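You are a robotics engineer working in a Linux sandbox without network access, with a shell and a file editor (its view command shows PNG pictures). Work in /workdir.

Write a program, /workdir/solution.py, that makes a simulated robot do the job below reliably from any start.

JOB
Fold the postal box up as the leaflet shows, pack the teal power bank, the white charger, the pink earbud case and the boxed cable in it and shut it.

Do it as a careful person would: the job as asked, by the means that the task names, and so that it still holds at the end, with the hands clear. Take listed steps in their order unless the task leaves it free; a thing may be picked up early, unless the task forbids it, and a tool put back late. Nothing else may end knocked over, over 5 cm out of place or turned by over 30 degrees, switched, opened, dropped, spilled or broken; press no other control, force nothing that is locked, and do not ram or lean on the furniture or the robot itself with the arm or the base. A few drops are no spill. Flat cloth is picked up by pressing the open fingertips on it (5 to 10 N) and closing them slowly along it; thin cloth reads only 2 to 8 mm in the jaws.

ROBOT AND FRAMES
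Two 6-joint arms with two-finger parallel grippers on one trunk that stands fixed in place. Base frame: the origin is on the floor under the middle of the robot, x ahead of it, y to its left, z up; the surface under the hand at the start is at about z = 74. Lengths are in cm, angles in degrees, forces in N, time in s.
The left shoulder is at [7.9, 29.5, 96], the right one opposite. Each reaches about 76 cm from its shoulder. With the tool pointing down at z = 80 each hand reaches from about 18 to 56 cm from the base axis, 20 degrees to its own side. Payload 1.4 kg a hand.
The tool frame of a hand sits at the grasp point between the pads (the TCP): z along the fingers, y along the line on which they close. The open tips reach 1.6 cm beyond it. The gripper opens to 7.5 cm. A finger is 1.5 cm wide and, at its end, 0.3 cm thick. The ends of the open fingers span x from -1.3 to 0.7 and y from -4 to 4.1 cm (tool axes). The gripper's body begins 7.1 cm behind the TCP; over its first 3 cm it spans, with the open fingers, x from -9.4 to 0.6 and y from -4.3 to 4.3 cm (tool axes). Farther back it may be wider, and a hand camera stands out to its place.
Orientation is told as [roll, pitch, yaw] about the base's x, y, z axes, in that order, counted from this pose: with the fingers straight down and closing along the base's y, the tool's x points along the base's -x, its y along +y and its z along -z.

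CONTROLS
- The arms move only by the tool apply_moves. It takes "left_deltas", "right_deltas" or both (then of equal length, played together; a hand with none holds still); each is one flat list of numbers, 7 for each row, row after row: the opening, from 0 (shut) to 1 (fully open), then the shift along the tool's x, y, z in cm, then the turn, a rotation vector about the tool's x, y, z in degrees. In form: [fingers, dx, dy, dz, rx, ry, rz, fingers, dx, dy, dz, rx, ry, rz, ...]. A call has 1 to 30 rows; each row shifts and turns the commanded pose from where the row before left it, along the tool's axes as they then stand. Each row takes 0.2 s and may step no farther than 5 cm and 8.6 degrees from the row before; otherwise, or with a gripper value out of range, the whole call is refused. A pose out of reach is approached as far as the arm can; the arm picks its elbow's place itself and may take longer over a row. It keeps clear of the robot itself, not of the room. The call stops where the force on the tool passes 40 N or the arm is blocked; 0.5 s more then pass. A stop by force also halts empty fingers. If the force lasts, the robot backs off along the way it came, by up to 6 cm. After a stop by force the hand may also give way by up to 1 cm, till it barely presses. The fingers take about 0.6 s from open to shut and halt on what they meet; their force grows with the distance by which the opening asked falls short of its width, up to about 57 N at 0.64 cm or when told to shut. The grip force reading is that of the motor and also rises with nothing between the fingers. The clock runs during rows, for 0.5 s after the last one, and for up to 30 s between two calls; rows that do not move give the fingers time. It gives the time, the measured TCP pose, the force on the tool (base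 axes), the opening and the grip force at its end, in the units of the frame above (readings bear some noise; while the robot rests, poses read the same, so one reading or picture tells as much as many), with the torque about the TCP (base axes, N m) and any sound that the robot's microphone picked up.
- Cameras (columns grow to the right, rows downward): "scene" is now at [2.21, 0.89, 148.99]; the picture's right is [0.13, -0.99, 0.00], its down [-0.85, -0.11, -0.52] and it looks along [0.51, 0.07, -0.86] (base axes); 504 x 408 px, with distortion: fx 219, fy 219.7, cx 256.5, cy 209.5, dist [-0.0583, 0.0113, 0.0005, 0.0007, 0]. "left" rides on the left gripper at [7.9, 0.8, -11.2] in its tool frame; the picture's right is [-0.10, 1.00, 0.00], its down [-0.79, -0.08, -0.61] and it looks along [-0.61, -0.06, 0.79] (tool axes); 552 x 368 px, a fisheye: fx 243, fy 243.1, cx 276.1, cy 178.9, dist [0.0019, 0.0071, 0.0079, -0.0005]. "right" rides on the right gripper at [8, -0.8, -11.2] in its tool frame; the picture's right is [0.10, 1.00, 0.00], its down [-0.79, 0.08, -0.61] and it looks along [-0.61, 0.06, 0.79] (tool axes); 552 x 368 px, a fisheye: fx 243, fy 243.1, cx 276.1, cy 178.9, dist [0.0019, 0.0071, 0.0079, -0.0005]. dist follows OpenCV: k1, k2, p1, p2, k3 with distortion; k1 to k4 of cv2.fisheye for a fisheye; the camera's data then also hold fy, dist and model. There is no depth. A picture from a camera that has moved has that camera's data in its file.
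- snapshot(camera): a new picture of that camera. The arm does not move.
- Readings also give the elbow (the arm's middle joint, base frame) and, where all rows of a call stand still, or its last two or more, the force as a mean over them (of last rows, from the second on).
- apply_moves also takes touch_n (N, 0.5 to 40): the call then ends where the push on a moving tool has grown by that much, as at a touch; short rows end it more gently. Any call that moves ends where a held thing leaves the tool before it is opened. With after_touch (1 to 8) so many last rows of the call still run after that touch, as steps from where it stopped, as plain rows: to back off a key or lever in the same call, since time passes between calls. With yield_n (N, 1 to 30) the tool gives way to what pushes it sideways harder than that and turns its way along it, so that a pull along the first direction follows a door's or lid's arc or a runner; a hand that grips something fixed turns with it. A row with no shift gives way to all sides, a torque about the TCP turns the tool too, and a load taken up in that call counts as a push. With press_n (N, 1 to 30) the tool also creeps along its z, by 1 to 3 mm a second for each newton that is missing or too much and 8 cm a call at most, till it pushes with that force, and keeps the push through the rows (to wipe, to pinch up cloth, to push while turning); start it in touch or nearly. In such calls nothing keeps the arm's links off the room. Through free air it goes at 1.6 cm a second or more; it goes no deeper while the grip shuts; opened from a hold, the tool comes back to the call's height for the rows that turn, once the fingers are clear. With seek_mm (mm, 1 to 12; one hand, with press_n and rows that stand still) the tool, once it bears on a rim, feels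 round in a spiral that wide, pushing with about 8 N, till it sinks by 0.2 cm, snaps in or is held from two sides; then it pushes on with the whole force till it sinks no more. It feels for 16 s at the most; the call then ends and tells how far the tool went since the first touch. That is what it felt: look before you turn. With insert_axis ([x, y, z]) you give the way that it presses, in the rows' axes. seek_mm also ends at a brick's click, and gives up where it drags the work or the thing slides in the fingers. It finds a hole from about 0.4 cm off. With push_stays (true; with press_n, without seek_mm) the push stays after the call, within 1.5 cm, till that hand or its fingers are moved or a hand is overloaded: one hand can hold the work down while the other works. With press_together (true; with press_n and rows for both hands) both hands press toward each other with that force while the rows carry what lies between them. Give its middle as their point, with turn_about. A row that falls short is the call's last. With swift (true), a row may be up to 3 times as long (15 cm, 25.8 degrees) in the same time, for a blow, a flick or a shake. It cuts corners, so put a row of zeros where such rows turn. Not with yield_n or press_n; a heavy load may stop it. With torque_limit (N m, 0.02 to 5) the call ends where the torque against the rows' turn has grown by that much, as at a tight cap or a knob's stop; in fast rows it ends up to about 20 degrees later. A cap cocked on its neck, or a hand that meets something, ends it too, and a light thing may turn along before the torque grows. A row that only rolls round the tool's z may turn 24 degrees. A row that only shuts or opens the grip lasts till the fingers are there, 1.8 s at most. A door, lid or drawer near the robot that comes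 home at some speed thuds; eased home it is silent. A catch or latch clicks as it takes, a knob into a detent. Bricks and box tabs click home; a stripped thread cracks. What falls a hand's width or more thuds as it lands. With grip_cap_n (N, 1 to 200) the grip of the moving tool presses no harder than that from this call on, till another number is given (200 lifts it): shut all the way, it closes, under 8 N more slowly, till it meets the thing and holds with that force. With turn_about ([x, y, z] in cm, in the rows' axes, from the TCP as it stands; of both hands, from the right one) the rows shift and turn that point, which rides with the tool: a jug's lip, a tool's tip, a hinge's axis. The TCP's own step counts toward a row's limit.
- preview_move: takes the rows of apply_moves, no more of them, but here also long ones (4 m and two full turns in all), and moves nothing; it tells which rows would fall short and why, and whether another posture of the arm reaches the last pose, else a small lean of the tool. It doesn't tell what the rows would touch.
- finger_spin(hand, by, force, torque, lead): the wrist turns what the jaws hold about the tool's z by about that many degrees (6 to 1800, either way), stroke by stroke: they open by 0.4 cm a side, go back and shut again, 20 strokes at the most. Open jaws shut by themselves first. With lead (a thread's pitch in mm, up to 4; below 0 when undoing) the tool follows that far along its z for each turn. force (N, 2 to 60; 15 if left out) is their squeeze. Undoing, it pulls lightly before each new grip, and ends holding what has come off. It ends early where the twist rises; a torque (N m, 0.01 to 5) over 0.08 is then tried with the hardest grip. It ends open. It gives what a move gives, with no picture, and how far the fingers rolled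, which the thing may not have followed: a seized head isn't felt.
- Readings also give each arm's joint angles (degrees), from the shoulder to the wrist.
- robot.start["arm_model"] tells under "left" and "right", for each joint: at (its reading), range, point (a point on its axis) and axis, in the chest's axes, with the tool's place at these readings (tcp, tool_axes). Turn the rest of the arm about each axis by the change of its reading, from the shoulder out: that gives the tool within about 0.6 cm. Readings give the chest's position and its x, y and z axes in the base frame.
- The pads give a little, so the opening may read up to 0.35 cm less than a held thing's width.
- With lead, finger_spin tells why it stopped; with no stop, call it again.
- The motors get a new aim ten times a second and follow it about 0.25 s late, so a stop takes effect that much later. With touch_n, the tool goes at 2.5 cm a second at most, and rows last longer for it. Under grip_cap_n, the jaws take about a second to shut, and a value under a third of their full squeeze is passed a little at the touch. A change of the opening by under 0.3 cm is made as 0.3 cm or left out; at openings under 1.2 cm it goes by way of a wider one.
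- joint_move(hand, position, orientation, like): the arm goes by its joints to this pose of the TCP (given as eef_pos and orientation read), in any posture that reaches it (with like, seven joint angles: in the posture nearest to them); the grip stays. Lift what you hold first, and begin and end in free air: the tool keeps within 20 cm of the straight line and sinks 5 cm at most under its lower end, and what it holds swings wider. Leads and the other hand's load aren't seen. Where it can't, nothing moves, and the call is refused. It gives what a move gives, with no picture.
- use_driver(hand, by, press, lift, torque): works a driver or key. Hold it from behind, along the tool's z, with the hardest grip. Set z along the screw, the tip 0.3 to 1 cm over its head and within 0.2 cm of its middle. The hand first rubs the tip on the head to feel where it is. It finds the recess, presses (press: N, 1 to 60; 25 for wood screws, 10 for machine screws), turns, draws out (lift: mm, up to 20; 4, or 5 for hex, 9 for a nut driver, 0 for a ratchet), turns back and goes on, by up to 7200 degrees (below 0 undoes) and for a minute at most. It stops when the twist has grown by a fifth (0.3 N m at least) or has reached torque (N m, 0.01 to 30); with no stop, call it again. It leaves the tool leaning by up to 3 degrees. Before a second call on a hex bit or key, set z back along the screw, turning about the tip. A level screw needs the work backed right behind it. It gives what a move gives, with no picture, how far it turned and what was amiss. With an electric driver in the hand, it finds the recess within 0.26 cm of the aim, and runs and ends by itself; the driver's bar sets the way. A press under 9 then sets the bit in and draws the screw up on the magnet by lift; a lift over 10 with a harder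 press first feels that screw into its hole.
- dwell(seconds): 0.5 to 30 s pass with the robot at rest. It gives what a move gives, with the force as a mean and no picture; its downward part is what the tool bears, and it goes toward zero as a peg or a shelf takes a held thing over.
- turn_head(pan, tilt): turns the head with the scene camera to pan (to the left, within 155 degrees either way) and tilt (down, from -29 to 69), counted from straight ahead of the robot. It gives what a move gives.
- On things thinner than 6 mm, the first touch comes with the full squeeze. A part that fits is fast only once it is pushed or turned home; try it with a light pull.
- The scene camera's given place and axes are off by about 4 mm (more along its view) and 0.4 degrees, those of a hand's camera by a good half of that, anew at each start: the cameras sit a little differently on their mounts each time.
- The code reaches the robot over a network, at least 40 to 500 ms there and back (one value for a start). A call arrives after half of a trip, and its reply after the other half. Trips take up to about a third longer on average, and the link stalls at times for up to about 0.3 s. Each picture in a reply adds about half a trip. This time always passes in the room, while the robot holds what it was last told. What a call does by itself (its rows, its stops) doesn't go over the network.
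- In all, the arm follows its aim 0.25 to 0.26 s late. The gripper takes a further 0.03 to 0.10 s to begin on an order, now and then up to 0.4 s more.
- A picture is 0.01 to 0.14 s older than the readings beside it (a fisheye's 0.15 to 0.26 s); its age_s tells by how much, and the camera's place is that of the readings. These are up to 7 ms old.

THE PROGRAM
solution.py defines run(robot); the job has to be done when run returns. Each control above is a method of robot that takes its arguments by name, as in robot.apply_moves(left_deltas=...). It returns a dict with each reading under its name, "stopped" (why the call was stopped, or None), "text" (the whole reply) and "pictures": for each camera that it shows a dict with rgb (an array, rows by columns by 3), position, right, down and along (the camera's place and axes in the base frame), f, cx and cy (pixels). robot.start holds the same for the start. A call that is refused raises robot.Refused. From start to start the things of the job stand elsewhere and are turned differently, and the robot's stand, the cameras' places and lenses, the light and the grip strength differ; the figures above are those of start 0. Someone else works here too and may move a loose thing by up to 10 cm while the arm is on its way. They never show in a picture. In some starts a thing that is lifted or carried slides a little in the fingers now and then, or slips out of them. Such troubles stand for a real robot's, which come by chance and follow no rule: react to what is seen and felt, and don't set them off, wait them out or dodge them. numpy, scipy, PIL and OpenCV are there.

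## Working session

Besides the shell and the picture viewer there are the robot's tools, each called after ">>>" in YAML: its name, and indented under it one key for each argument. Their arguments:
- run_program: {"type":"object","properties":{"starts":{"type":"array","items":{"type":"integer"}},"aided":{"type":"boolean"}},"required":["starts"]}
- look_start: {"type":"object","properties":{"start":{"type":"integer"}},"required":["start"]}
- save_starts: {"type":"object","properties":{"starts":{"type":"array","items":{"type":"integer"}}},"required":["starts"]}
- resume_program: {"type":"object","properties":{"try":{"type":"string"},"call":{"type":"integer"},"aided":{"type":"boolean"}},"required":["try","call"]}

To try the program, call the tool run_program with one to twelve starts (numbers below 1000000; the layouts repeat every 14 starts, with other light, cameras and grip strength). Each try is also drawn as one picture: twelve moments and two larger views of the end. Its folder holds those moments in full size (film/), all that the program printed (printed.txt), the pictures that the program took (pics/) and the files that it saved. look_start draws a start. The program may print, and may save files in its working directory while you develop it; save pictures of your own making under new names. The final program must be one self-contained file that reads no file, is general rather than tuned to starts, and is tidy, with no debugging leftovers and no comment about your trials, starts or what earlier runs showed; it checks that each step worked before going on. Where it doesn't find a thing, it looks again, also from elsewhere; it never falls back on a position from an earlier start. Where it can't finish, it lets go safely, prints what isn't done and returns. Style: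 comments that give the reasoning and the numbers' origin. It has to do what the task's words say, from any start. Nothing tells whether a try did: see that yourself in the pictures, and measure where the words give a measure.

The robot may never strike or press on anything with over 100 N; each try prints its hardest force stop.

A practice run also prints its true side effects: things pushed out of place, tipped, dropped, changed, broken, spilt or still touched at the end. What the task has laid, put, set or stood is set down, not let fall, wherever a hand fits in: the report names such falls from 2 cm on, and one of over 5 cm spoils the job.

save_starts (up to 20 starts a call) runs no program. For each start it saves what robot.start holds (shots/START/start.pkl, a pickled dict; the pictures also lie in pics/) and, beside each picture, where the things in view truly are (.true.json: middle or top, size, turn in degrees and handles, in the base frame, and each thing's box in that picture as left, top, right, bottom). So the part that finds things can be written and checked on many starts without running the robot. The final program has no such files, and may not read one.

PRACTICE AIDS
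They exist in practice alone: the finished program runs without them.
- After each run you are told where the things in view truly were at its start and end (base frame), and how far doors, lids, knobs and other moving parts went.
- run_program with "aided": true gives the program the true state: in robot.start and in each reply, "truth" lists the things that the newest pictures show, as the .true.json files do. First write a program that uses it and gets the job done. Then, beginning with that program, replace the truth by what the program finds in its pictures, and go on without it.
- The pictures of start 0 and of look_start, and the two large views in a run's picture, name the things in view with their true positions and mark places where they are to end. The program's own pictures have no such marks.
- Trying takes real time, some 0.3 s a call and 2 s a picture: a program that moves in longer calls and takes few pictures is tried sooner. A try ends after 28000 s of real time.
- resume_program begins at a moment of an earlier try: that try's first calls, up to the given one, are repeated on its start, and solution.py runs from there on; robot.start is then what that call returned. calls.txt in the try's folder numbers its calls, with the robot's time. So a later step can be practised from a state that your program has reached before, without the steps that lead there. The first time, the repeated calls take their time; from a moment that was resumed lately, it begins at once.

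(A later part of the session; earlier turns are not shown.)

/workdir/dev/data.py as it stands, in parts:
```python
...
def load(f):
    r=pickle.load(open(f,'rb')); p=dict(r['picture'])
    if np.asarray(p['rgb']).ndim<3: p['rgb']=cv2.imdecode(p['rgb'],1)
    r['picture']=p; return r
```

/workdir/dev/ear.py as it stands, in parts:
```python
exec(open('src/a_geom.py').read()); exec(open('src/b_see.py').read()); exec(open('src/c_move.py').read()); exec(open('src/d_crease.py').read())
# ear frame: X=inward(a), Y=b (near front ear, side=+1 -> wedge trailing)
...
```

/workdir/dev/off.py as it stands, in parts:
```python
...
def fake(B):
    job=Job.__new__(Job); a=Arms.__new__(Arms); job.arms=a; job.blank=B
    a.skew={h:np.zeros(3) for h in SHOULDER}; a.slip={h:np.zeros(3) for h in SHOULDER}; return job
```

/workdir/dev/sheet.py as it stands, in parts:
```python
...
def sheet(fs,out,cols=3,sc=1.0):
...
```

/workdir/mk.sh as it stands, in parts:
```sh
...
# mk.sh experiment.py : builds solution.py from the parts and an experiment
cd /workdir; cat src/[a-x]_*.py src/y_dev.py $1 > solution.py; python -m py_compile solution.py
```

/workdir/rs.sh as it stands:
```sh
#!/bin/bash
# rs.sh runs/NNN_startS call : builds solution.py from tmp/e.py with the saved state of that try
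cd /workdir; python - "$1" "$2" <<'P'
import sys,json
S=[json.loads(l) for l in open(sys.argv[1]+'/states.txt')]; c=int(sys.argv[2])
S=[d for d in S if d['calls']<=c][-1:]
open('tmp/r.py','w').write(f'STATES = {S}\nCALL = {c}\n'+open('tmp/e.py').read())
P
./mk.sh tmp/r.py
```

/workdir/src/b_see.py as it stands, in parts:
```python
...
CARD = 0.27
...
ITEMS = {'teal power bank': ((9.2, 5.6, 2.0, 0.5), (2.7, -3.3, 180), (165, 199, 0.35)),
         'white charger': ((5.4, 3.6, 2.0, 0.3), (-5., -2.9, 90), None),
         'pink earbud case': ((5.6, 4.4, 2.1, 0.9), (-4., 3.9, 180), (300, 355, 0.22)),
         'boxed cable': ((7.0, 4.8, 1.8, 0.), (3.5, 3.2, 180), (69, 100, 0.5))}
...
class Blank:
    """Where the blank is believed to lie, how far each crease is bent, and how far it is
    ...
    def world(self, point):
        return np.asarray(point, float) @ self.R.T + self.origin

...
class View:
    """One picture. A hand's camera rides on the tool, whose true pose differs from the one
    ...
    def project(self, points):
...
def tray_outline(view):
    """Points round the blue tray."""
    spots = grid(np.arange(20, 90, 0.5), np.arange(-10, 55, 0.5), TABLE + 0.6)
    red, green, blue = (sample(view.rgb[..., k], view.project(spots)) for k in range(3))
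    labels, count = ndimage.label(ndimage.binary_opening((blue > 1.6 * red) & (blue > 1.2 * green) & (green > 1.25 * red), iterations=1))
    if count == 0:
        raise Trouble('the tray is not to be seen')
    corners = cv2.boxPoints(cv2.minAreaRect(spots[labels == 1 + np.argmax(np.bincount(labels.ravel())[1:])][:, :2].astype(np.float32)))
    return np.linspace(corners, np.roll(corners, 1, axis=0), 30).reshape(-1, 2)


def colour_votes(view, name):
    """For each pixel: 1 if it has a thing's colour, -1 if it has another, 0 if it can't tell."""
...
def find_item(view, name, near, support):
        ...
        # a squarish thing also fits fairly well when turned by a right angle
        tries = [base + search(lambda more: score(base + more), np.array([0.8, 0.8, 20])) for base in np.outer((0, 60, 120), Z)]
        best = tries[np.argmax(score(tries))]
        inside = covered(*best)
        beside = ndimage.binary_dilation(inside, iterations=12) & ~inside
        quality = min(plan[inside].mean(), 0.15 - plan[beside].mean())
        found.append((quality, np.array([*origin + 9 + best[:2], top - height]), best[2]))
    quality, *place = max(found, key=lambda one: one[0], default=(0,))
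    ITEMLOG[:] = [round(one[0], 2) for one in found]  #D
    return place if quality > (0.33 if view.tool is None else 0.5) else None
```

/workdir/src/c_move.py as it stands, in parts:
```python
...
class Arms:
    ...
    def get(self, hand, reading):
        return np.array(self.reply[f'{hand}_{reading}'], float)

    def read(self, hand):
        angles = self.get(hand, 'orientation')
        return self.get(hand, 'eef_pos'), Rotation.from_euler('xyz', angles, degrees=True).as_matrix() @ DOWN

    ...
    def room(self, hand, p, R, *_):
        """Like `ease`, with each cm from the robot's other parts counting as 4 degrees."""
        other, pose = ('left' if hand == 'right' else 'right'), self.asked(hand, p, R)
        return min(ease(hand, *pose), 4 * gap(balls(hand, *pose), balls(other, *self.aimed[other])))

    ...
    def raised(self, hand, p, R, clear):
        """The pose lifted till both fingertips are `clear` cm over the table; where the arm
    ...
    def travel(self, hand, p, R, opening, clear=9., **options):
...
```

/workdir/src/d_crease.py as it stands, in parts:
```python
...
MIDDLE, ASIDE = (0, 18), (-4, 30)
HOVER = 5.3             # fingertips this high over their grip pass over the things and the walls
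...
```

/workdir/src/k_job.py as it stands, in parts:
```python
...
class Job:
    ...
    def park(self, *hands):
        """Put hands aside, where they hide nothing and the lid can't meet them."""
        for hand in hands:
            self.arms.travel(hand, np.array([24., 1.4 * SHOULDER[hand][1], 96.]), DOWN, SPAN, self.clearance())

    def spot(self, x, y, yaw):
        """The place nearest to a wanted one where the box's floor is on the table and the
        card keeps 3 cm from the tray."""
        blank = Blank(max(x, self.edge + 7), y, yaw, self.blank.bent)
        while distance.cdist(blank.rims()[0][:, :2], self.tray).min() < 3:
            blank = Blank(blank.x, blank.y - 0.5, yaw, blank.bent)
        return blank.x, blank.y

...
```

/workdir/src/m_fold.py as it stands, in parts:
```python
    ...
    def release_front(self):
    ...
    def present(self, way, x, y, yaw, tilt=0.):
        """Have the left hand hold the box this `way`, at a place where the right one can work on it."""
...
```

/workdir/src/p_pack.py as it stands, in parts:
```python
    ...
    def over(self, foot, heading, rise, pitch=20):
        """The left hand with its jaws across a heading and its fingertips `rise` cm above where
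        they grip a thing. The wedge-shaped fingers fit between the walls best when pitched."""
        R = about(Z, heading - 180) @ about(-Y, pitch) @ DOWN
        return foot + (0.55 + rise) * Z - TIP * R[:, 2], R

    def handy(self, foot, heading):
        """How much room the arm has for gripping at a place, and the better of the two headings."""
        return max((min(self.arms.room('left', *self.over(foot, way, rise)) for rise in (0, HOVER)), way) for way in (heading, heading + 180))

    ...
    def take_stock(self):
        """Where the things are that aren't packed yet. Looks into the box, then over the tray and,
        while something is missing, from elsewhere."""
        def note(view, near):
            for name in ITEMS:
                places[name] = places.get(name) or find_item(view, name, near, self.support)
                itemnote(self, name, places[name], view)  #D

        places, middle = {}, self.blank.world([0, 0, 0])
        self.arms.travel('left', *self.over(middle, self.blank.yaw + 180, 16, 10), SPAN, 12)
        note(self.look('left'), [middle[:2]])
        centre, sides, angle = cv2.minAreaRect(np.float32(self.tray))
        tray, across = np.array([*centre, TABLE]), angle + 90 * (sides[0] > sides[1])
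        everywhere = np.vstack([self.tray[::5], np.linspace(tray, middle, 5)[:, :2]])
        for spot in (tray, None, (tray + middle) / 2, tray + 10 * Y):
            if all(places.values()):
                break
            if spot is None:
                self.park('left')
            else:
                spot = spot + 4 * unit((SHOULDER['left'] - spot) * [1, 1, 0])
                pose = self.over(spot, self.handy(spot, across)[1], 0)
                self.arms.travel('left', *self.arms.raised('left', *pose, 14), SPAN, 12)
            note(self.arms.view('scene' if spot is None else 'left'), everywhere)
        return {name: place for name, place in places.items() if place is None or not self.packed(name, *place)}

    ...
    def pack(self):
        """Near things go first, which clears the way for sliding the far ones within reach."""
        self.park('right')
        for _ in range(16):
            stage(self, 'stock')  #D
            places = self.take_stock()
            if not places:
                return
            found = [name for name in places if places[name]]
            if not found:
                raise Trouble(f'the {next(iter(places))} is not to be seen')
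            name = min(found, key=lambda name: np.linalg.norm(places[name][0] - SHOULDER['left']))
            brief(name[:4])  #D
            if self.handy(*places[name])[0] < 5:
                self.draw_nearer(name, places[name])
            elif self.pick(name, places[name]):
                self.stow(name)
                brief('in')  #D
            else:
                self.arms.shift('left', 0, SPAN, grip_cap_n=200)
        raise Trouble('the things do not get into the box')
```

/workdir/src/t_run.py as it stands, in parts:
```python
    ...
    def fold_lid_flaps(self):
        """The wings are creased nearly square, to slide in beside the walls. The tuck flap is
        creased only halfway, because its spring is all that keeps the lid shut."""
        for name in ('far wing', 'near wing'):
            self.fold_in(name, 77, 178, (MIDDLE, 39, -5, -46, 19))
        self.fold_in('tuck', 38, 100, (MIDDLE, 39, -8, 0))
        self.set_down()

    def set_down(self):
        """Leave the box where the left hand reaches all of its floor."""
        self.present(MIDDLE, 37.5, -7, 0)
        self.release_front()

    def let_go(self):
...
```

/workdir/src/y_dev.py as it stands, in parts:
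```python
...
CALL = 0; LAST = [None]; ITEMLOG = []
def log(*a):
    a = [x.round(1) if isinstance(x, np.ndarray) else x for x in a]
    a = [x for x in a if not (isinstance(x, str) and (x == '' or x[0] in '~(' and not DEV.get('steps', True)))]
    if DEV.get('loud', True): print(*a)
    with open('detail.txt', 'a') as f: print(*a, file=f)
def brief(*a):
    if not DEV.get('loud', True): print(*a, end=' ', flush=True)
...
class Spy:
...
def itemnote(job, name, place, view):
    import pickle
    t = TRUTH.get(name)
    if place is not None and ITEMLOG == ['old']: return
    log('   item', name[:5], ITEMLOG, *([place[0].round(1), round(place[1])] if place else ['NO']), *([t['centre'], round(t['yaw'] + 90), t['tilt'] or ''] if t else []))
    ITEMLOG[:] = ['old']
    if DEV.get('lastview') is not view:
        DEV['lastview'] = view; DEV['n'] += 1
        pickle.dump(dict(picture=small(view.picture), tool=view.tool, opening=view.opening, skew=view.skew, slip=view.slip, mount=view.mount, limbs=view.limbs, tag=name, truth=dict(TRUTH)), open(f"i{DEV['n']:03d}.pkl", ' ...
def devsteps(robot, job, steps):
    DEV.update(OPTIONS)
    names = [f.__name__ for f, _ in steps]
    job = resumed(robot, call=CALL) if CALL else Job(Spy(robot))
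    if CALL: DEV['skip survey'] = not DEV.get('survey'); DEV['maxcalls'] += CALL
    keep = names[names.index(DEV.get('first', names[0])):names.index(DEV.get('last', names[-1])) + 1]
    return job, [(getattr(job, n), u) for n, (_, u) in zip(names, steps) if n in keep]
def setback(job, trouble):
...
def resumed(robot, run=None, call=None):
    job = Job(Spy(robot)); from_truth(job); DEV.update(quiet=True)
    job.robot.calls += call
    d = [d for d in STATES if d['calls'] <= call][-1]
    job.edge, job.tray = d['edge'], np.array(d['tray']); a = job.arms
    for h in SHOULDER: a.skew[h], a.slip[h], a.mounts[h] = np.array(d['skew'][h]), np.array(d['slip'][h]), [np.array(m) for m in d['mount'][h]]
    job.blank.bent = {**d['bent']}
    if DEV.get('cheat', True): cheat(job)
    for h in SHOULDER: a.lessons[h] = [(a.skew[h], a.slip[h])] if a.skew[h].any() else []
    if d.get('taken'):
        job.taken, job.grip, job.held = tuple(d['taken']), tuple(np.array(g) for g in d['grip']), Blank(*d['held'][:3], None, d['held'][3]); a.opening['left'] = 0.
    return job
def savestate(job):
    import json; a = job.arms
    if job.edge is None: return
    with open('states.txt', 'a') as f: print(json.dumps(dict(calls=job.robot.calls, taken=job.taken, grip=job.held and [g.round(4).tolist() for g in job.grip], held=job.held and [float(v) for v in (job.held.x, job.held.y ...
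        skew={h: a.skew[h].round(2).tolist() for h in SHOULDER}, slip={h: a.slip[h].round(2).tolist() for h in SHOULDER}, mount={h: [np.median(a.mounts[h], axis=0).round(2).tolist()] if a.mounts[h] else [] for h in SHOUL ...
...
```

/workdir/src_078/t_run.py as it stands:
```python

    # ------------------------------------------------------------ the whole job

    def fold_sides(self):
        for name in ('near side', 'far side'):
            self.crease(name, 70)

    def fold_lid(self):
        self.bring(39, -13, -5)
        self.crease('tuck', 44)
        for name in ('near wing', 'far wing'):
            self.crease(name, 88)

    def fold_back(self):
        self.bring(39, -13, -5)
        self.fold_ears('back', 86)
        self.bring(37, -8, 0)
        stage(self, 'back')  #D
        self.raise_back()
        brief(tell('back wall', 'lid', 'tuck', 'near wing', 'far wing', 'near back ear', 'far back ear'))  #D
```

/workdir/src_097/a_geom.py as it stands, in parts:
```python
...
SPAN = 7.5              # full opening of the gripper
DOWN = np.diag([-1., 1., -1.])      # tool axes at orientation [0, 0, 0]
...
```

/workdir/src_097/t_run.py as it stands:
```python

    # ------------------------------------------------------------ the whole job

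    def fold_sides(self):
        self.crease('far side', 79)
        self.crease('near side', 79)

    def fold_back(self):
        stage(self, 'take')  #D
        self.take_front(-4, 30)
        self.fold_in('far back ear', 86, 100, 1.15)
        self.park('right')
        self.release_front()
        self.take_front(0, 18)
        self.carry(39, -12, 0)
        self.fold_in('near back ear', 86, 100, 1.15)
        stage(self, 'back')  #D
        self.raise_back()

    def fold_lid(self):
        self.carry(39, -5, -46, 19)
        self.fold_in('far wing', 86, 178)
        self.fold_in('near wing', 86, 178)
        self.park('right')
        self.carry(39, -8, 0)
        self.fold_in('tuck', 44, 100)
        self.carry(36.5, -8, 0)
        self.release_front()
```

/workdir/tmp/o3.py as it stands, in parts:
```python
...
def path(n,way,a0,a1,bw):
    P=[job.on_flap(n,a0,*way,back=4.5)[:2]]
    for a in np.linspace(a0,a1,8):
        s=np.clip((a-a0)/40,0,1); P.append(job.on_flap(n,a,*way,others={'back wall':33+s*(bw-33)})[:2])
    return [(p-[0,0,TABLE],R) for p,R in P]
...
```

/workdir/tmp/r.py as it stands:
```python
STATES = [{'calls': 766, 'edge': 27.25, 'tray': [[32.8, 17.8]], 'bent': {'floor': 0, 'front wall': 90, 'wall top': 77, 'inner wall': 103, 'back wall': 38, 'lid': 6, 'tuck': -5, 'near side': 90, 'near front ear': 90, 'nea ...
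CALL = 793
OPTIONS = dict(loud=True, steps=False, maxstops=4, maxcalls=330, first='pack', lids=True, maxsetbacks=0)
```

```bash
cd /workdir; cat dev/off.py; cat > tmp/t1.py <<'E'
exec(open('/workdir/dev/off.py').read())
for x,y,yaw in ((34.3,-8.9,0),(37.5,-7,0),(38.5,-7,0),(38.5,-5,0),(39,-6,0),(40,-6,0),(39,-6,-5),(39,-6,5),(39,-6,10),(39,-8,0)):
    job = fake(Blank(x,y,yaw)); a=job.arms
    a.aimed['right']=(np.array([24.,-42,96]),DOWN)
    out=[]
    for n,(sz,(u,v,f),_) in ITEMS.items():
        r,h=job.handy(job.blank.world([u,v,CARD]), f+yaw)
        out.append(f'{n[:4]} {r:.0f}({h:.0f}) {a.room("left",*job.over(job.blank.world([u,v,CARD]),h,HOVER+1.8)):.0f}')
    for back,pitch in ((3,5),(4,10),(2,10)):
        p,R=a.raised('left',*job.over(job.blank.world([-back,0,0]),yaw+180,0,pitch),15)
        out.append(f'stock {a.room("left",p,R):.0f} z{R[:,2].round(2)}')
    print(x,y,yaw,*out)
E
python tmp/t1.py
```

```text
import glob
exec(''.join(open(f).read() for f in sorted(glob.glob('/workdir/src/*.py'))))
np.set_printoptions(suppress=True,precision=1,linewidth=200,legacy='1.25')
def fake(B):
    job=Job.__new__(Job); a=Arms.__new__(Arms); job.arms=a; job.blank=B
    a.skew={h:np.zeros(3) for h in SHOULDER}; a.slip={h:np.zeros(3) for h in SHOULDER}; return jobTraceback (most recent call last):
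  File "/workdir/tmp/t1.py", line 4, in <module>
    a.aimed['right']=(np.array([24.,-42,96]),DOWN)
    ^^^^^^^
AttributeError: 'Arms' object has no attribute 'aimed'. Did you mean: 'asked'?
```

```bash
cd /workdir; sed -i 's/; return job$/; a.aimed={h:(np.array([24.,1.4*SHOULDER[h][1],96]),DOWN) for h in SHOULDER}; return job/' dev/off.py; python tmp/t1.py
```

```text
34.3 -8.9 0 teal 18(180) 25 whit 20(90) 33 pink -9(180) 9 boxe 21(180) 27 stock 10 z[ 0.1  0.  -1. ] stock 17 z[ 0.2  0.  -1. ] stock 14 z[ 0.2  0.  -1. ]
37.5 -7 0 teal 31(180) 28 whit 33(90) 43 pink 4(180) 14 boxe 34(180) 39 stock 8 z[ 0.1  0.  -1. ] stock 17 z[ 0.2  0.  -1. ] stock 14 z[ 0.2  0.  -1. ]
38.5 -7 0 teal 30(180) 26 whit 37(90) 45 pink 8(180) 17 boxe 38(180) 40 stock 6 z[ 0.1  0.  -1. ] stock 15 z[ 0.2  0.  -1. ] stock 12 z[ 0.2  0.  -1. ]
38.5 -5 0 teal 35(180) 32 whit 37(90) 46 pink 8(180) 17 boxe 38(180) 42 stock 11 z[ 0.1  0.  -1. ] stock 19 z[ 0.2  0.  -1. ] stock 17 z[ 0.2  0.  -1. ]
39 -6 0 teal 32(180) 29 whit 39(90) 45 pink 10(180) 18 boxe 40(180) 41 stock 8 z[ 0.1  0.  -1. ] stock 17 z[ 0.2  0.  -1. ] stock 14 z[ 0.2  0.  -1. ]
40 -6 0 teal 30(180) 26 whit 43(90) 44 pink 14(180) 21 boxe 43(180) 40 stock 5 z[ 0.1  0.  -1. ] stock 15 z[ 0.2  0.  -1. ] stock 11 z[ 0.2  0.  -1. ]
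39 -6 -5 teal 34(175) 31 whit 37(85) 45 pink 12(175) 20 boxe 41(175) 42 stock 8 z[ 0.1 -0.  -1. ] stock 18 z[ 0.2 -0.  -1. ] stock 15 z[ 0.2 -0.  -1. ]
39 -6 5 teal 30(185) 26 whit 41(95) 46 pink 9(185) 18 boxe 39(185) 40 stock 7 z[ 0.1  0.  -1. ] stock 15 z[ 0.2  0.  -1. ] stock 12 z[ 0.2  0.  -1. ]
39 -6 10 teal 27(190) 23 whit 43(100) 46 pink 9(190) 17 boxe 39(190) 39 stock 7 z[ 0.1  0.  -1. ] stock 14 z[ 0.2  0.  -1. ] stock 11 z[ 0.2  0.  -1. ]
39 -8 0 teal 23(180) 18 whit 39(90) 43 pink 10(180) 18 boxe 40(180) 38 stock 12 z[ 0.1 -0.1 -1. ] stock 12 z[ 0.2  0.  -1. ] stock 7 z[ 0.2  0.  -1. ]
```

```bash
cd /workdir; python - <<'E'
import re
def sub(f,a,b):
    s=open(f).read(); assert s.count(a)==1,(f,a,s.count(a)); open(f,'w').write(s.replace(a,b))
sub('src/t_run.py','''(MIDDLE, 39, -8, 0))
        self.set_down()
''','''(MIDDLE, 39, -8, 0))
''')
sub('src/t_run.py','''        self.present(MIDDLE, 37.5, -7, 0)
        self.release_front()
''','''        away = np.subtract(self.spot(39, -6, 0), (self.blank.x, self.blank.y))
        if self.held or abs(away).max() > 2 or abs(self.blank.yaw) > 8:
            self.present(MIDDLE, 39, -6, 0)
            self.release_front()
''')
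sub('src/p_pack.py','''        self.park('right')
        for _ in range(16):''','''        self.set_down()
        self.park('right')
        for _ in range(16):''')
sub('src/p_pack.py','''        self.arms.travel('left', *self.over(middle, self.blank.yaw + 180, 16, 10), SPAN, 12)
''','''        pose = self.over(self.blank.world([-4, 0, 0]), self.blank.yaw + 180, 0, 10)
        self.arms.travel('left', *self.arms.raised('left', *pose, 15), SPAN, 12)
''')
E
cat > tmp/sub.py <<'E'
def sub(f,a,b):
    f='/workdir/src/'+f
    s=open(f).read(); assert s.count(a)==1,(f,a,s.count(a)); open(f,'w').write(s.replace(a,b))
E
./rs.sh runs/095_start9 793; ls runs | tail -5
```

```text
093_start9
094_start9
095_start9
096_start9
097_start9
```

>>> resume_program:
  try: "095_start9"
  call: 793
  aided: true

```text
start 9: the program ran to its end; ended at 810 s after 3 calls; force stops 0; side effects: none; picture: runs/098_start9/film.png
truly, at the start (base frame, cm): postal box middle [44.7, -12.9, 74.1], turned 174.0 degrees; teal power bank middle [60.9, 16.0, 75.7], turned 163.0 degrees; postal box inside top [44.7, -13.1, 74.3], turned 174.0 degrees; white charger middle [53.3, 18.3, 75.7], turned 163.0 degrees; pink earbud case middle [46.2, 20.6, 75.7], turned 163.0 degrees; boxed cable middle [38.6, 23.0, 75.6], turned 163.0 degrees; postal box right side middle [33.2, -11.7, 74.1], turned to 0.0 degrees (shut 90.0, open 0.0); postal box right front ear middle [34.4, -0.5, 74.1], turned to -0.0 degrees (shut 90.0, open 0.0); work tray middle [49.8, 19.9, 74.3], turned 163.0 degrees; postal box right back ear middle [32.1, -22.7, 74.1], turned to 0.0 degrees (shut 90.0, open 0.0); postal box front wall middle [45.9, -1.9, 74.1], turned to -0.0 degrees (shut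 90.0, open 0.0); postal box wall top middle [46.2, 0.8, 74.1], turned to -0.0 degrees (shut 90.0, open 0.0); postal box inner wall middle [46.5, 3.5, 74.1], turned to 0.0 degrees (shut 90.0, open 0.0); postal box back wall middle [43.6, -23.9, 74.1], turned to -0.0 degrees (shut 90.0, open 0.0); postal box right lid wing middle [31.9, -33.6, 74.1], turned to 0.0 degrees (shut 90.0, open 0.0); postal box left side middle [56.2, -14.1, 74.1], turned to 0.0 degrees (shut 90.0, open 0.0)
truly, at the end (base frame, cm): postal box middle [34.2, -8.9, 74.1], turned 178.0 degrees; teal power bank middle [60.9, 16.0, 75.7], turned 163.0 degrees; postal box inside top [34.2, -9.1, 74.3], turned 178.0 degrees; white charger middle [53.3, 18.3, 75.7], turned 163.0 degrees; pink earbud case middle [46.2, 20.6, 75.7], turned 163.0 degrees; boxed cable middle [38.6, 23.0, 75.6], turned 163.0 degrees; postal box wall top middle [34.5, -0.6, 79.0], turned to 85.7 degrees (shut 90.0, open 0.0); postal box inner wall middle [34.5, -1.0, 76.6], turned to 93.5 degrees (shut 90.0, open 0.0); postal box front wall middle [34.5, -0.2, 76.6], turned to 89.4 degrees (shut 90.0, open 0.0); postal box lid flap middle [33.4, -34.7, 88.6], turned to 49.1 degrees (shut 90.0, open 0.0); postal box right front ear middle [28.3, -0.4, 76.6], turned to 89.6 degrees (shut 90.0, open 0.0); postal box right lid wing middle [24.9, -27.0, 83.3], turned to 89.4 degrees (shut 90.0, open 0.0); postal box lid middle [33.6, -28.1, 81.6], turned to 6.7 degrees (shut 90.0, open 0.0); postal box left side middle [43.3, -9.2, 76.6], turned to 90.7 degrees (shut 90.0, open 0.0); postal box right side middle [25.1, -8.6, 76.6], turned to 90.0 degrees (shut 90.0, open 0.0); postal box left lid wing middle [42.4, -27.5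, 83.3], turned to 88.6 degrees (shut 90.0, open 0.0)
truly, parts that move: postal box right side turns from 90 (shut) to 0 (open) degrees: 0 at the start, 0 to 90 on the way, 90 at the end; postal box right front ear turns from 90 (shut) to 0 (open) degrees: -0 at the start, -0 to 89.6 on the way, 89.6 at the end; postal box right back ear turns from 90 (shut) to 0 (open) degrees: 0 at the start, 0 to 0 on the way, 0 at the end; postal box front wall turns from 90 (shut) to 0 (open) degrees: -0 at the start, -0 to 89.4 on the way, 89.4 at the end; postal box wall top turns from 90 (shut) to 0 (open) degrees: -0 at the start, -0 to 85.7 on the way, 85.7 at the end; postal box inner wall turns from 90 (shut) to 0 (open) degrees: 0 at the start, 0 to 93.5 on the way, 93.5 at the end; postal box back wall turns from 90 (shut) to 0 (open) degrees: -0 at the start, -0 to -0 on the way, -0 at the end; postal box right lid wing turns from 90 (shut) to 0 (open) degrees: 0 at the start, 0 to 89.4 on the way, 89.4 at the end
```

```bash
cd /workdir; python - <<'E'
exec(open('tmp/sub.py').read())
sub('y_dev.py','''    job = resumed(robot, call=CALL) if CALL else Job(Spy(robot))
    if CALL: DEV['skip survey'] = not DEV.get('survey'); DEV['maxcalls'] += CALL
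''','''    if CALL: DEV['skip survey'] = not DEV.get('survey'); DEV['maxcalls'] += CALL
    job = resumed(robot, call=CALL) if CALL else Job(Spy(robot))
''')
E
./rs.sh runs/095_start9 793
```

```text
(no output)
```

>>> resume_program:
  try: "095_start9"
  call: 793
  aided: true

```text
start 9: the program ran to its end; ended at 956 s after 106 calls; force stops 0; side effects: none; picture: runs/099_start9/film.png
truly, at the start (base frame, cm): postal box middle [44.7, -12.9, 74.1], turned 174.0 degrees; teal power bank middle [60.9, 16.0, 75.7], turned 163.0 degrees; postal box inside top [44.7, -13.1, 74.3], turned 174.0 degrees; white charger middle [53.3, 18.3, 75.7], turned 163.0 degrees; pink earbud case middle [46.2, 20.6, 75.7], turned 163.0 degrees; boxed cable middle [38.6, 23.0, 75.6], turned 163.0 degrees; postal box right side middle [33.2, -11.7, 74.1], turned to 0.0 degrees (shut 90.0, open 0.0); postal box right front ear middle [34.4, -0.5, 74.1], turned to -0.0 degrees (shut 90.0, open 0.0); work tray middle [49.8, 19.9, 74.3], turned 163.0 degrees; postal box right back ear middle [32.1, -22.7, 74.1], turned to 0.0 degrees (shut 90.0, open 0.0); postal box front wall middle [45.9, -1.9, 74.1], turned to -0.0 degrees (shut 90.0, open 0.0); postal box wall top middle [46.2, 0.8, 74.1], turned to -0.0 degrees (shut 90.0, open 0.0); postal box inner wall middle [46.5, 3.5, 74.1], turned to 0.0 degrees (shut 90.0, open 0.0); postal box back wall middle [43.6, -23.9, 74.1], turned to -0.0 degrees (shut 90.0, open 0.0); postal box right lid wing middle [31.9, -33.6, 74.1], turned to 0.0 degrees (shut 90.0, open 0.0); postal box left side middle [56.2, -14.1, 74.1], turned to 0.0 degrees (shut 90.0, open 0.0)
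truly, at the end (base frame, cm): postal box middle [39.0, -5.9, 74.1], turned 179.0 degrees; teal power bank middle [60.9, 16.0, 75.7], turned 163.0 degrees; postal box inside top [39.0, -6.0, 74.3], turned 179.0 degrees; white charger middle [53.3, 18.3, 75.7], turned 163.0 degrees; pink earbud case middle [34.7, -1.9, 75.3], turned 89.0 degrees; boxed cable middle [42.7, -2.4, 75.2], turned 90.0 degrees; postal box lid flap middle [38.6, -31.6, 88.6], turned to 49.0 degrees (shut 90.0, open 0.0); postal box right lid wing middle [30.0, -24.0, 83.3], turned to 89.4 degrees (shut 90.0, open 0.0); postal box lid middle [38.7, -25.1, 81.7], turned to 6.0 degrees (shut 90.0, open 0.0); work tray middle [49.8, 19.9, 74.3], turned 163.0 degrees; postal box wall top middle [39.1, 2.5, 79.0], turned to 82.9 degrees (shut 90.0, open 0.0); postal box front wall middle [39.1, 2.8, 76.6], turned to 89.5 degrees (shut 90.0, open 0.0); postal box inner wall middle [39.1, 2.1, 76.7], turned to 96.1 degrees (shut 90.0, open 0.0); postal box left lid wing middle [47.4, -24.3, 83.3], turned to 88.6 degrees (shut 90.0, open 0.0); postal box right back ear middle [32.4, -14.1, 76.5], turned to 90.0 degrees (shut 90.0, open 0.0); postal box right side middle [29.8, -5.7, 76.6], turned to 89.9 degrees (shut 90.0, open 0.0)
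truly, parts that move: postal box right side turns from 90 (shut) to 0 (open) degrees: 0 at the start, 0 to 90 on the way, 89.9 at the end; postal box right front ear turns from 90 (shut) to 0 (open) degrees: -0 at the start, -0 to 89.6 on the way, 89.6 at the end; postal box right back ear turns from 90 (shut) to 0 (open) degrees: 0 at the start, 0 to 90.1 on the way, 90 at the end; postal box front wall turns from 90 (shut) to 0 (open) degrees: -0 at the start, -0 to 90.5 on the way, 89.5 at the end; postal box wall top turns from 90 (shut) to 0 (open) degrees: -0 at the start, -0 to 85.7 on the way, 82.9 at the end; postal box inner wall turns from 90 (shut) to 0 (open) degrees: 0 at the start, 0 to 97.1 on the way, 96.1 at the end; postal box back wall turns from 90 (shut) to 0 (open) degrees: -0 at the start, -0 to 31.7 on the way, 31.7 at the end; postal box right lid wing turns from 90 (shut) to 0 (open) degrees: 0 at the start, 0 to 89.4 on the way, 89.4 at the end
 [np.float64(-0.42)] NO [53.3, 18.3, 75.7] 253
   item teal  [] NO [60.9, 16.0, 75.7] 253
   item white [np.float64(0.36)] NO [53.3, 18.3, 75.7] 253
   item boxed [np.float32(0.96)] [38. 24. 74.] 73 [38.6, 23.0, 75.6] 253
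   item boxed [np.float32(0.91)] [38.  24.1 74. ] 72 [38.6, 23.0, 75.6] 253
  v10 l c839 0.89 at 39.0,-6.2,-0 err[-0.  -0.1 -0.2] [ 2.3  3.4 -4.4] [-0.2  1.2 -0.6]
== stock call 845
  v11 l c848 0.90 at 39.0,-6.3,-0 err[-0.  -0.3 -0. ] [ 2.   3.  -4.5] [-0.2  1.2 -0.5]
   item teal  [] NO [60.9, 16.0, 75.7] 253
   item white [] NO [53.3, 18.3, 75.7] 253
   item pink  [] NO [46.2, 20.6, 75.7] 253
   item boxed [np.float32(0.96)] [42.8 -2.7 74.3] 2 [42.7, -2.5, 75.2] 181
   item teal  [] NO [60.9, 16.0, 75.7] 253
   item white [np.float64(0.37), np.float64(-0.44), np.float64(0.25)] NO [53.3, 18.3, 75.7] 253
   item pink  [np.float32(0.8)] [47.3 20.9 74. ] -95 [46.2, 20.6, 75.7] 253
   item teal  [] NO [60.9, 16.0, 75.7] 253
   item white [np.float64(0.02), np.float64(-0.38), np.float64(-0.29)] NO [53.3, 18.3, 75.7] 253
   item teal  [] NO [60.9, 16.0, 75.7] 253
   item white [np.float64(-0.29)] NO [53.3, 18.3, 75.7] 253
   item teal  [] NO [60.9, 16.0, 75.7] 253
   item white [np.float64(0.35)] NO [53.3, 18.3, 75.7] 253
   item pink  [np.float32(0.93)] [40.  23.2 74. ] 71 [40.9, 22.7, 75.7] 252
   item pink  [np.float32(0.91)] [41.6 24.1 74. ] 72 [40.9, 22.7, 75.7] 252
   item pink  [np.float32(0.89)] [41.5 24.2 74. ] 71 [40.9, 22.7, 75.7] 252
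  v20 l c877 0.89 at 38.9,-6.4,-0 err[-0.1 -0.4 -0.2] [ 2.9  3.3 -4.4] [-0.2  1.2 -0.6]
== stock call 883
  v21 l c886 0.90 at 39.0,-6.2,-0 err[-0.  -0.3  0.7] [ 1.9  3.1 -4.4] [-0.2  1.2 -0.5]
   item teal  [] NO [60.9, 16.0, 75.7] 253
   item white [] NO [53.3, 18.3, 75.7] 253
   item pink  [np.float32(0.85)] [34.7 -2.1 74.3] 0 [34.7, -1.9, 75.3] 179
   item boxed [np.float32(0.95)] [42.8 -2.7 74.3] 0 [42.7, -2.4, 75.2] 180
   item teal  [] NO [60.9, 16.0, 75.7] 253
   item white [np.float64(0.35), np.float64(0.0)] NO [53.3, 18.3, 75.7] 253
   item teal  [] NO [60.9, 16.0, 75.7] 253
   item white [np.float64(0.03), np.float64(-0.36), np.float64(-0.28)] NO [53.3, 18.3, 75.7] 253
   item teal  [] NO [60.9, 16.0, 75.7] 253
   item white [np.float64(-0.32)] NO [53.3, 18.3, 75.7] 253
   item teal  [] NO [60.9, 16.0, 75.7] 253
   item white [np.float64(0.36)] NO [53.3, 18.3, 75.7] 253
Setback: the teal power bank is not to be seen
SETBACK the teal power bank is not to be seen 898
END 899 90,32,6,49,89,89
```

```bash
cd /workdir; ls runs/099_start9 | head -60; cat dev/showi.py; python dev/showi.py 2 1.3 runs/099_start9/i02[3-6].pkl
```

```text
calls.txt
detail.txt
film
film.png
i003.pkl
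i004.pkl
i005.pkl
i006.pkl
i007.pkl
i008.pkl
i009.pkl
i012.pkl
i013.pkl
i014.pkl
i015.pkl
i016.pkl
i017.pkl
i018.pkl
i019.pkl
i022.pkl
i023.pkl
i024.pkl
i025.pkl
i026.pkl
pics
printed.txt
solution.py
states.txt
v001.jpg
v001.pkl
v002.jpg
v002.pkl
v010.jpg
v010.pkl
v011.jpg
v011.pkl
v020.jpg
v020.pkl
v021.jpg
v021.pkl
import sys,pickle,glob,cv2,numpy as np
sys.path.insert(0,'/workdir/dev'); from sheet import sheet
ims=[]
for f in sys.argv[3:]:
    d=pickle.load(open(f,'rb')); im=cv2.imdecode(d['picture']['rgb'],1)[:,:,::-1].copy(); cv2.putText(im,f[-8:-4]+' '+str(d.get('tag',d.get('who',''))),(4,14),0,0.55,(0,255,255),1); ims.append(im)
sheet(ims,'/workdir/tmp/o.png',int(sys.argv[1]),float(sys.argv[2]))
```

View /workdir/tmp/o.png

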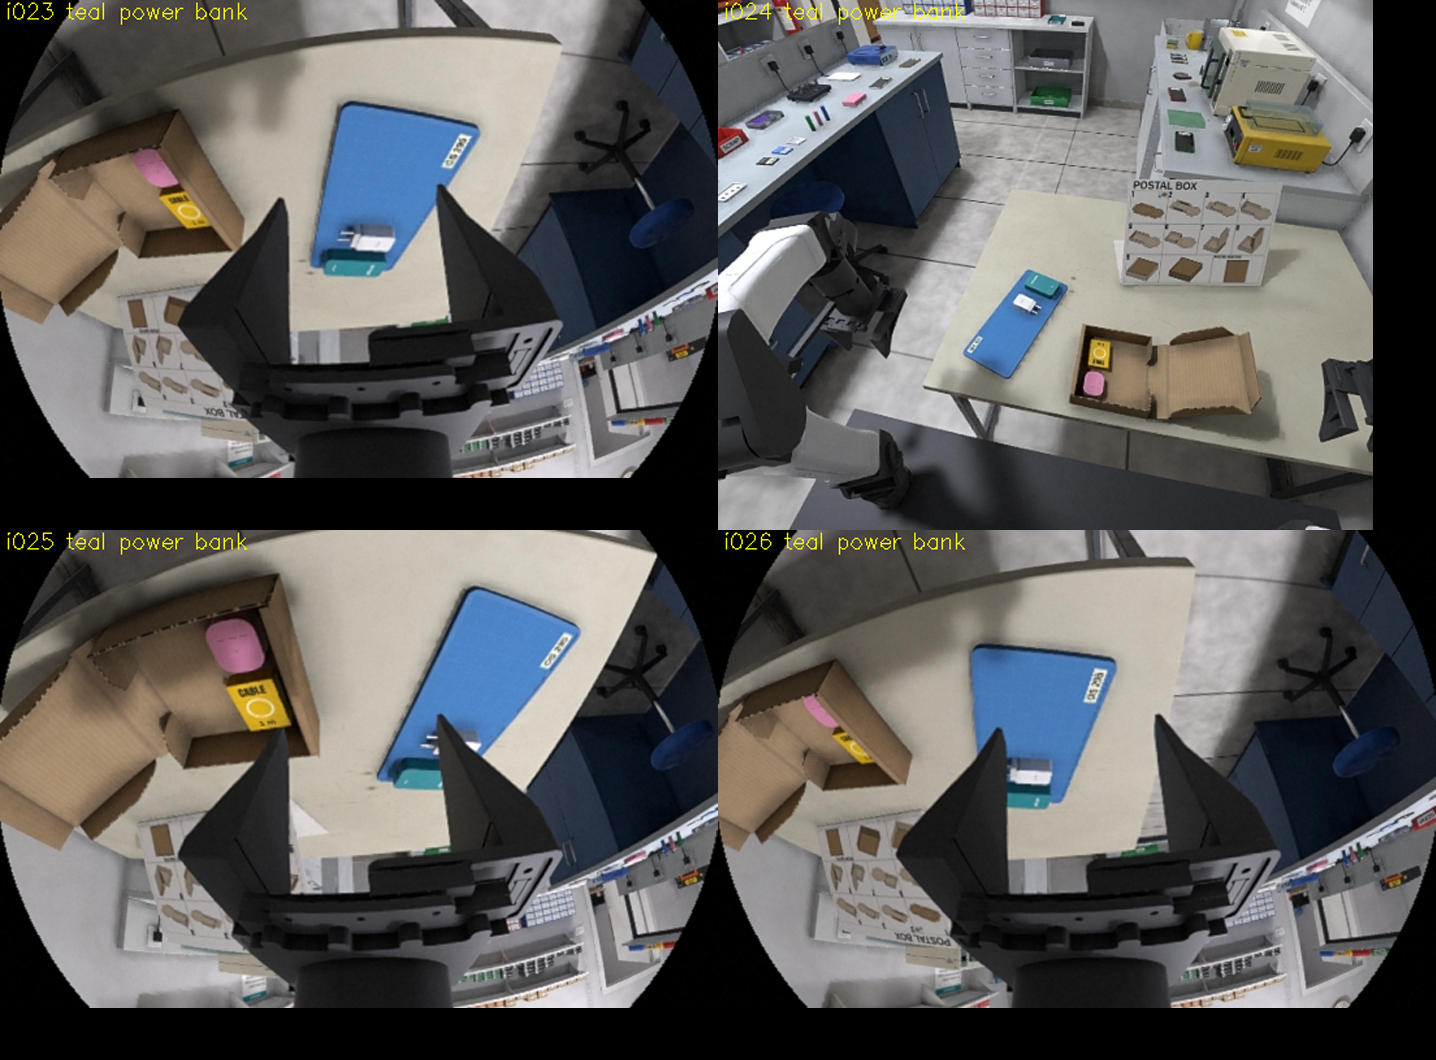

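```bash
cd /workdir; cat dev/data.py; ls dev; cat > tmp/t2.py <<'E'
exec(open('/workdir/dev/off.py').read())
import pickle,sys
sys.path.insert(0,'/workdir/dev'); from sheet import sheet
ims=[]
for f in ('i023','i024'):
    d=pickle.load(open(f'runs/099_start9/{f}.pkl','rb')); P={**d['picture'],'rgb':cv2.imdecode(d['picture']['rgb'],1)}
    tints=[]
    v=View(P,tints,d['limbs'],d['tool'],d['opening'],d['skew'],d['slip'],d['mount']); print(tints)
    for n in ('teal power bank','white charger'):
        uv=v.project(np.array([d['truth'][n]['centre']])+[0,0,1.])[0].round().astype(int); print(n,uv,P['rgb'][uv[1],uv[0]],v.red[uv[1],uv[0]],v.yellow[uv[1],uv[0]],v.light[uv[1],uv[0]])
        vo=colour_votes(v,n); ims.append(np.dstack([np.uint8(127+127*vo)]*3))
sheet(ims,'/workdir/tmp/o.png',2,1.2)
E
python tmp/t2.py
```

```text
import pickle,glob,cv2,numpy as np
def load(f):
    r=pickle.load(open(f,'rb')); p=dict(r['picture'])
    if np.asarray(p['rgb']).ndim<3: p['rgb']=cv2.imdecode(p['rgb'],1)
    r['picture']=p; return r
body.py
cam.py
crop.py
data.py
dims.py
e_front.py
e_preview.py
e_twohand.py
ear.py
kin.py
l_sweep.py
lay.py
lib0.py
lib1.py
lib2.py
off.py
reach1.py
rect.py
refit.py
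selfc.pkl
selfc.py
sheet.py
showi.py
stiff.py
tsee.py
tv.py
[array([0. , 0.1], dtype=float32)]
teal power bank [271 208] [ 57 140 153] -0.94039893 -0.16281605 4.675506
white charger [279 189] [232 231 238] -0.02906537 -0.10329008 5.46753
[array([0. , 0.1], dtype=float32)]
teal power bank [248 218] [ 68 144 158] -0.7632189 -0.15661383 4.7645946
white charger [237 234] [234 239 244] -0.03414774 -0.097587585 5.486322
```

View /workdir/tmp/o.png

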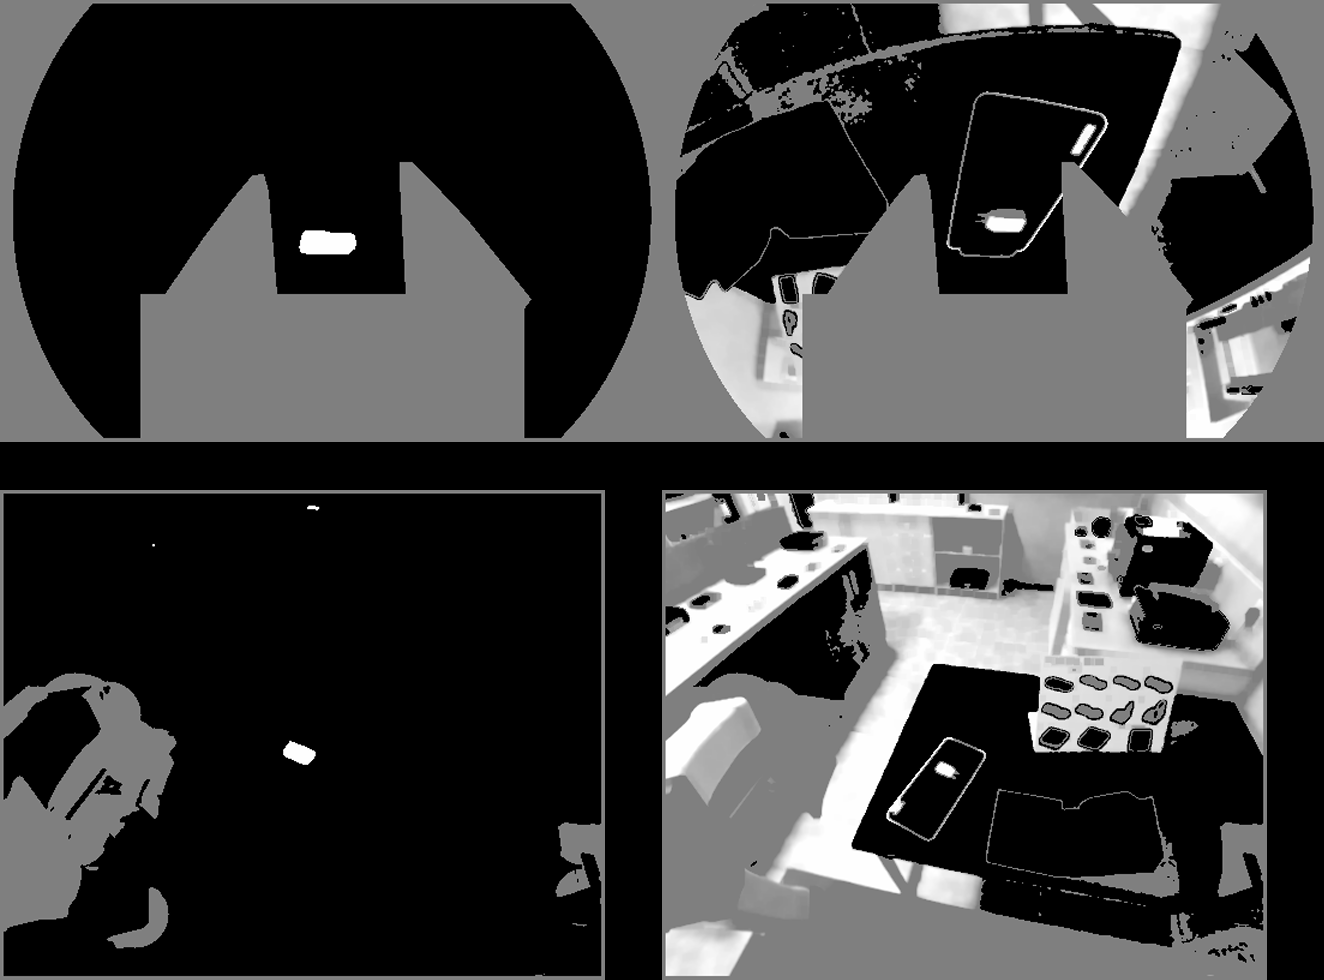

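```bash
cd /workdir; tail -1 runs/095_start9/states.txt | python -c "
import json,sys; d=json.loads(sys.stdin.read()); print(d['tray'])"; cat > tmp/t3.py <<'E'
exec(open('/workdir/dev/off.py').read())
import pickle,sys
d=pickle.load(open(f'runs/099_start9/i024.pkl','rb')); P={**d['picture'],'rgb':cv2.imdecode(d['picture']['rgb'],1)}
v=View(P,[],d['limbs']); t=tray_outline(v); print(t[:9], cv2.minAreaRect(np.float32(t)))
print([cv2.pointPolygonTest(np.float32(t), np.float32(p), True) for p in ([50,20],[38,24],[60,16],[50,5])])
E
python tmp/t3.py
```

```text
[[32.8, 17.8]]
[[32.8 17.8]
 [63.3  8.3]
 [67.5 21.6]
 [37.  31.2]
 [32.9 18.3]
 [62.3  8.6]
 [67.3 21.2]
 [38.  30.8]
 [33.1 18.7]] ((50.132568359375, 19.724201202392578), (13.989100456237793, 31.975082397460938), 72.64598083496094)
[0.28863642074604257, 0.19070441342188507, -1.3074284363566901, -7.098945815040861]
```

```bash
cd /workdir; python - <<'E'
exec(open('tmp/sub.py').read())
sub('b_see.py',"np.roll(corners, 1, axis=0), 30).reshape(-1, 2)","np.roll(corners, -1, axis=0), 30, axis=1).reshape(-1, 2)")
sub('y_dev.py',"""np.array(d['tray']); a = job.arms
""","""np.array(d['tray']); a = job.arms
    if len(job.tray) < 10:
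        corners = np.array([[32.8, 17.8], [63.3, 8.3], [67.5, 21.6], [37, 31.2]]); job.tray = np.linspace(corners, np.roll(corners, -1, axis=0), 30, axis=1).reshape(-1, 2)
""")
sub('y_dev.py',"tray=job.tray[::3].round(1)","tray=job.tray.round(1)")
sub('b_see.py',"[round(one[0], 2) for one in found]","[round(float(one[0]), 2) for one in found]")
sub('y_dev.py',"""    log('   item',""","""    (log if place else quietly)('   item',""")
sub('y_dev.py',"""def brief(*a):""","""def quietly(*a):
    with open('detail.txt', 'a') as f: print(*a, file=f)
def brief(*a):""")
E
python tmp/t3.py; ./rs.sh runs/095_start9 793
```

```text
[[32.8 17.8]
 [33.8 17.5]
 [34.9 17.2]
 [35.9 16.8]
 [37.  16.5]
 [38.  16.2]
 [39.1 15.8]
 [40.2 15.5]
 [41.2 15.2]] ((50.132564544677734, 19.724197387695312), (13.989102363586426, 31.97508430480957), 72.6459732055664)
[6.770846228301326, 3.131886355992706, 5.4584360987749605, -7.098945746898575]
```

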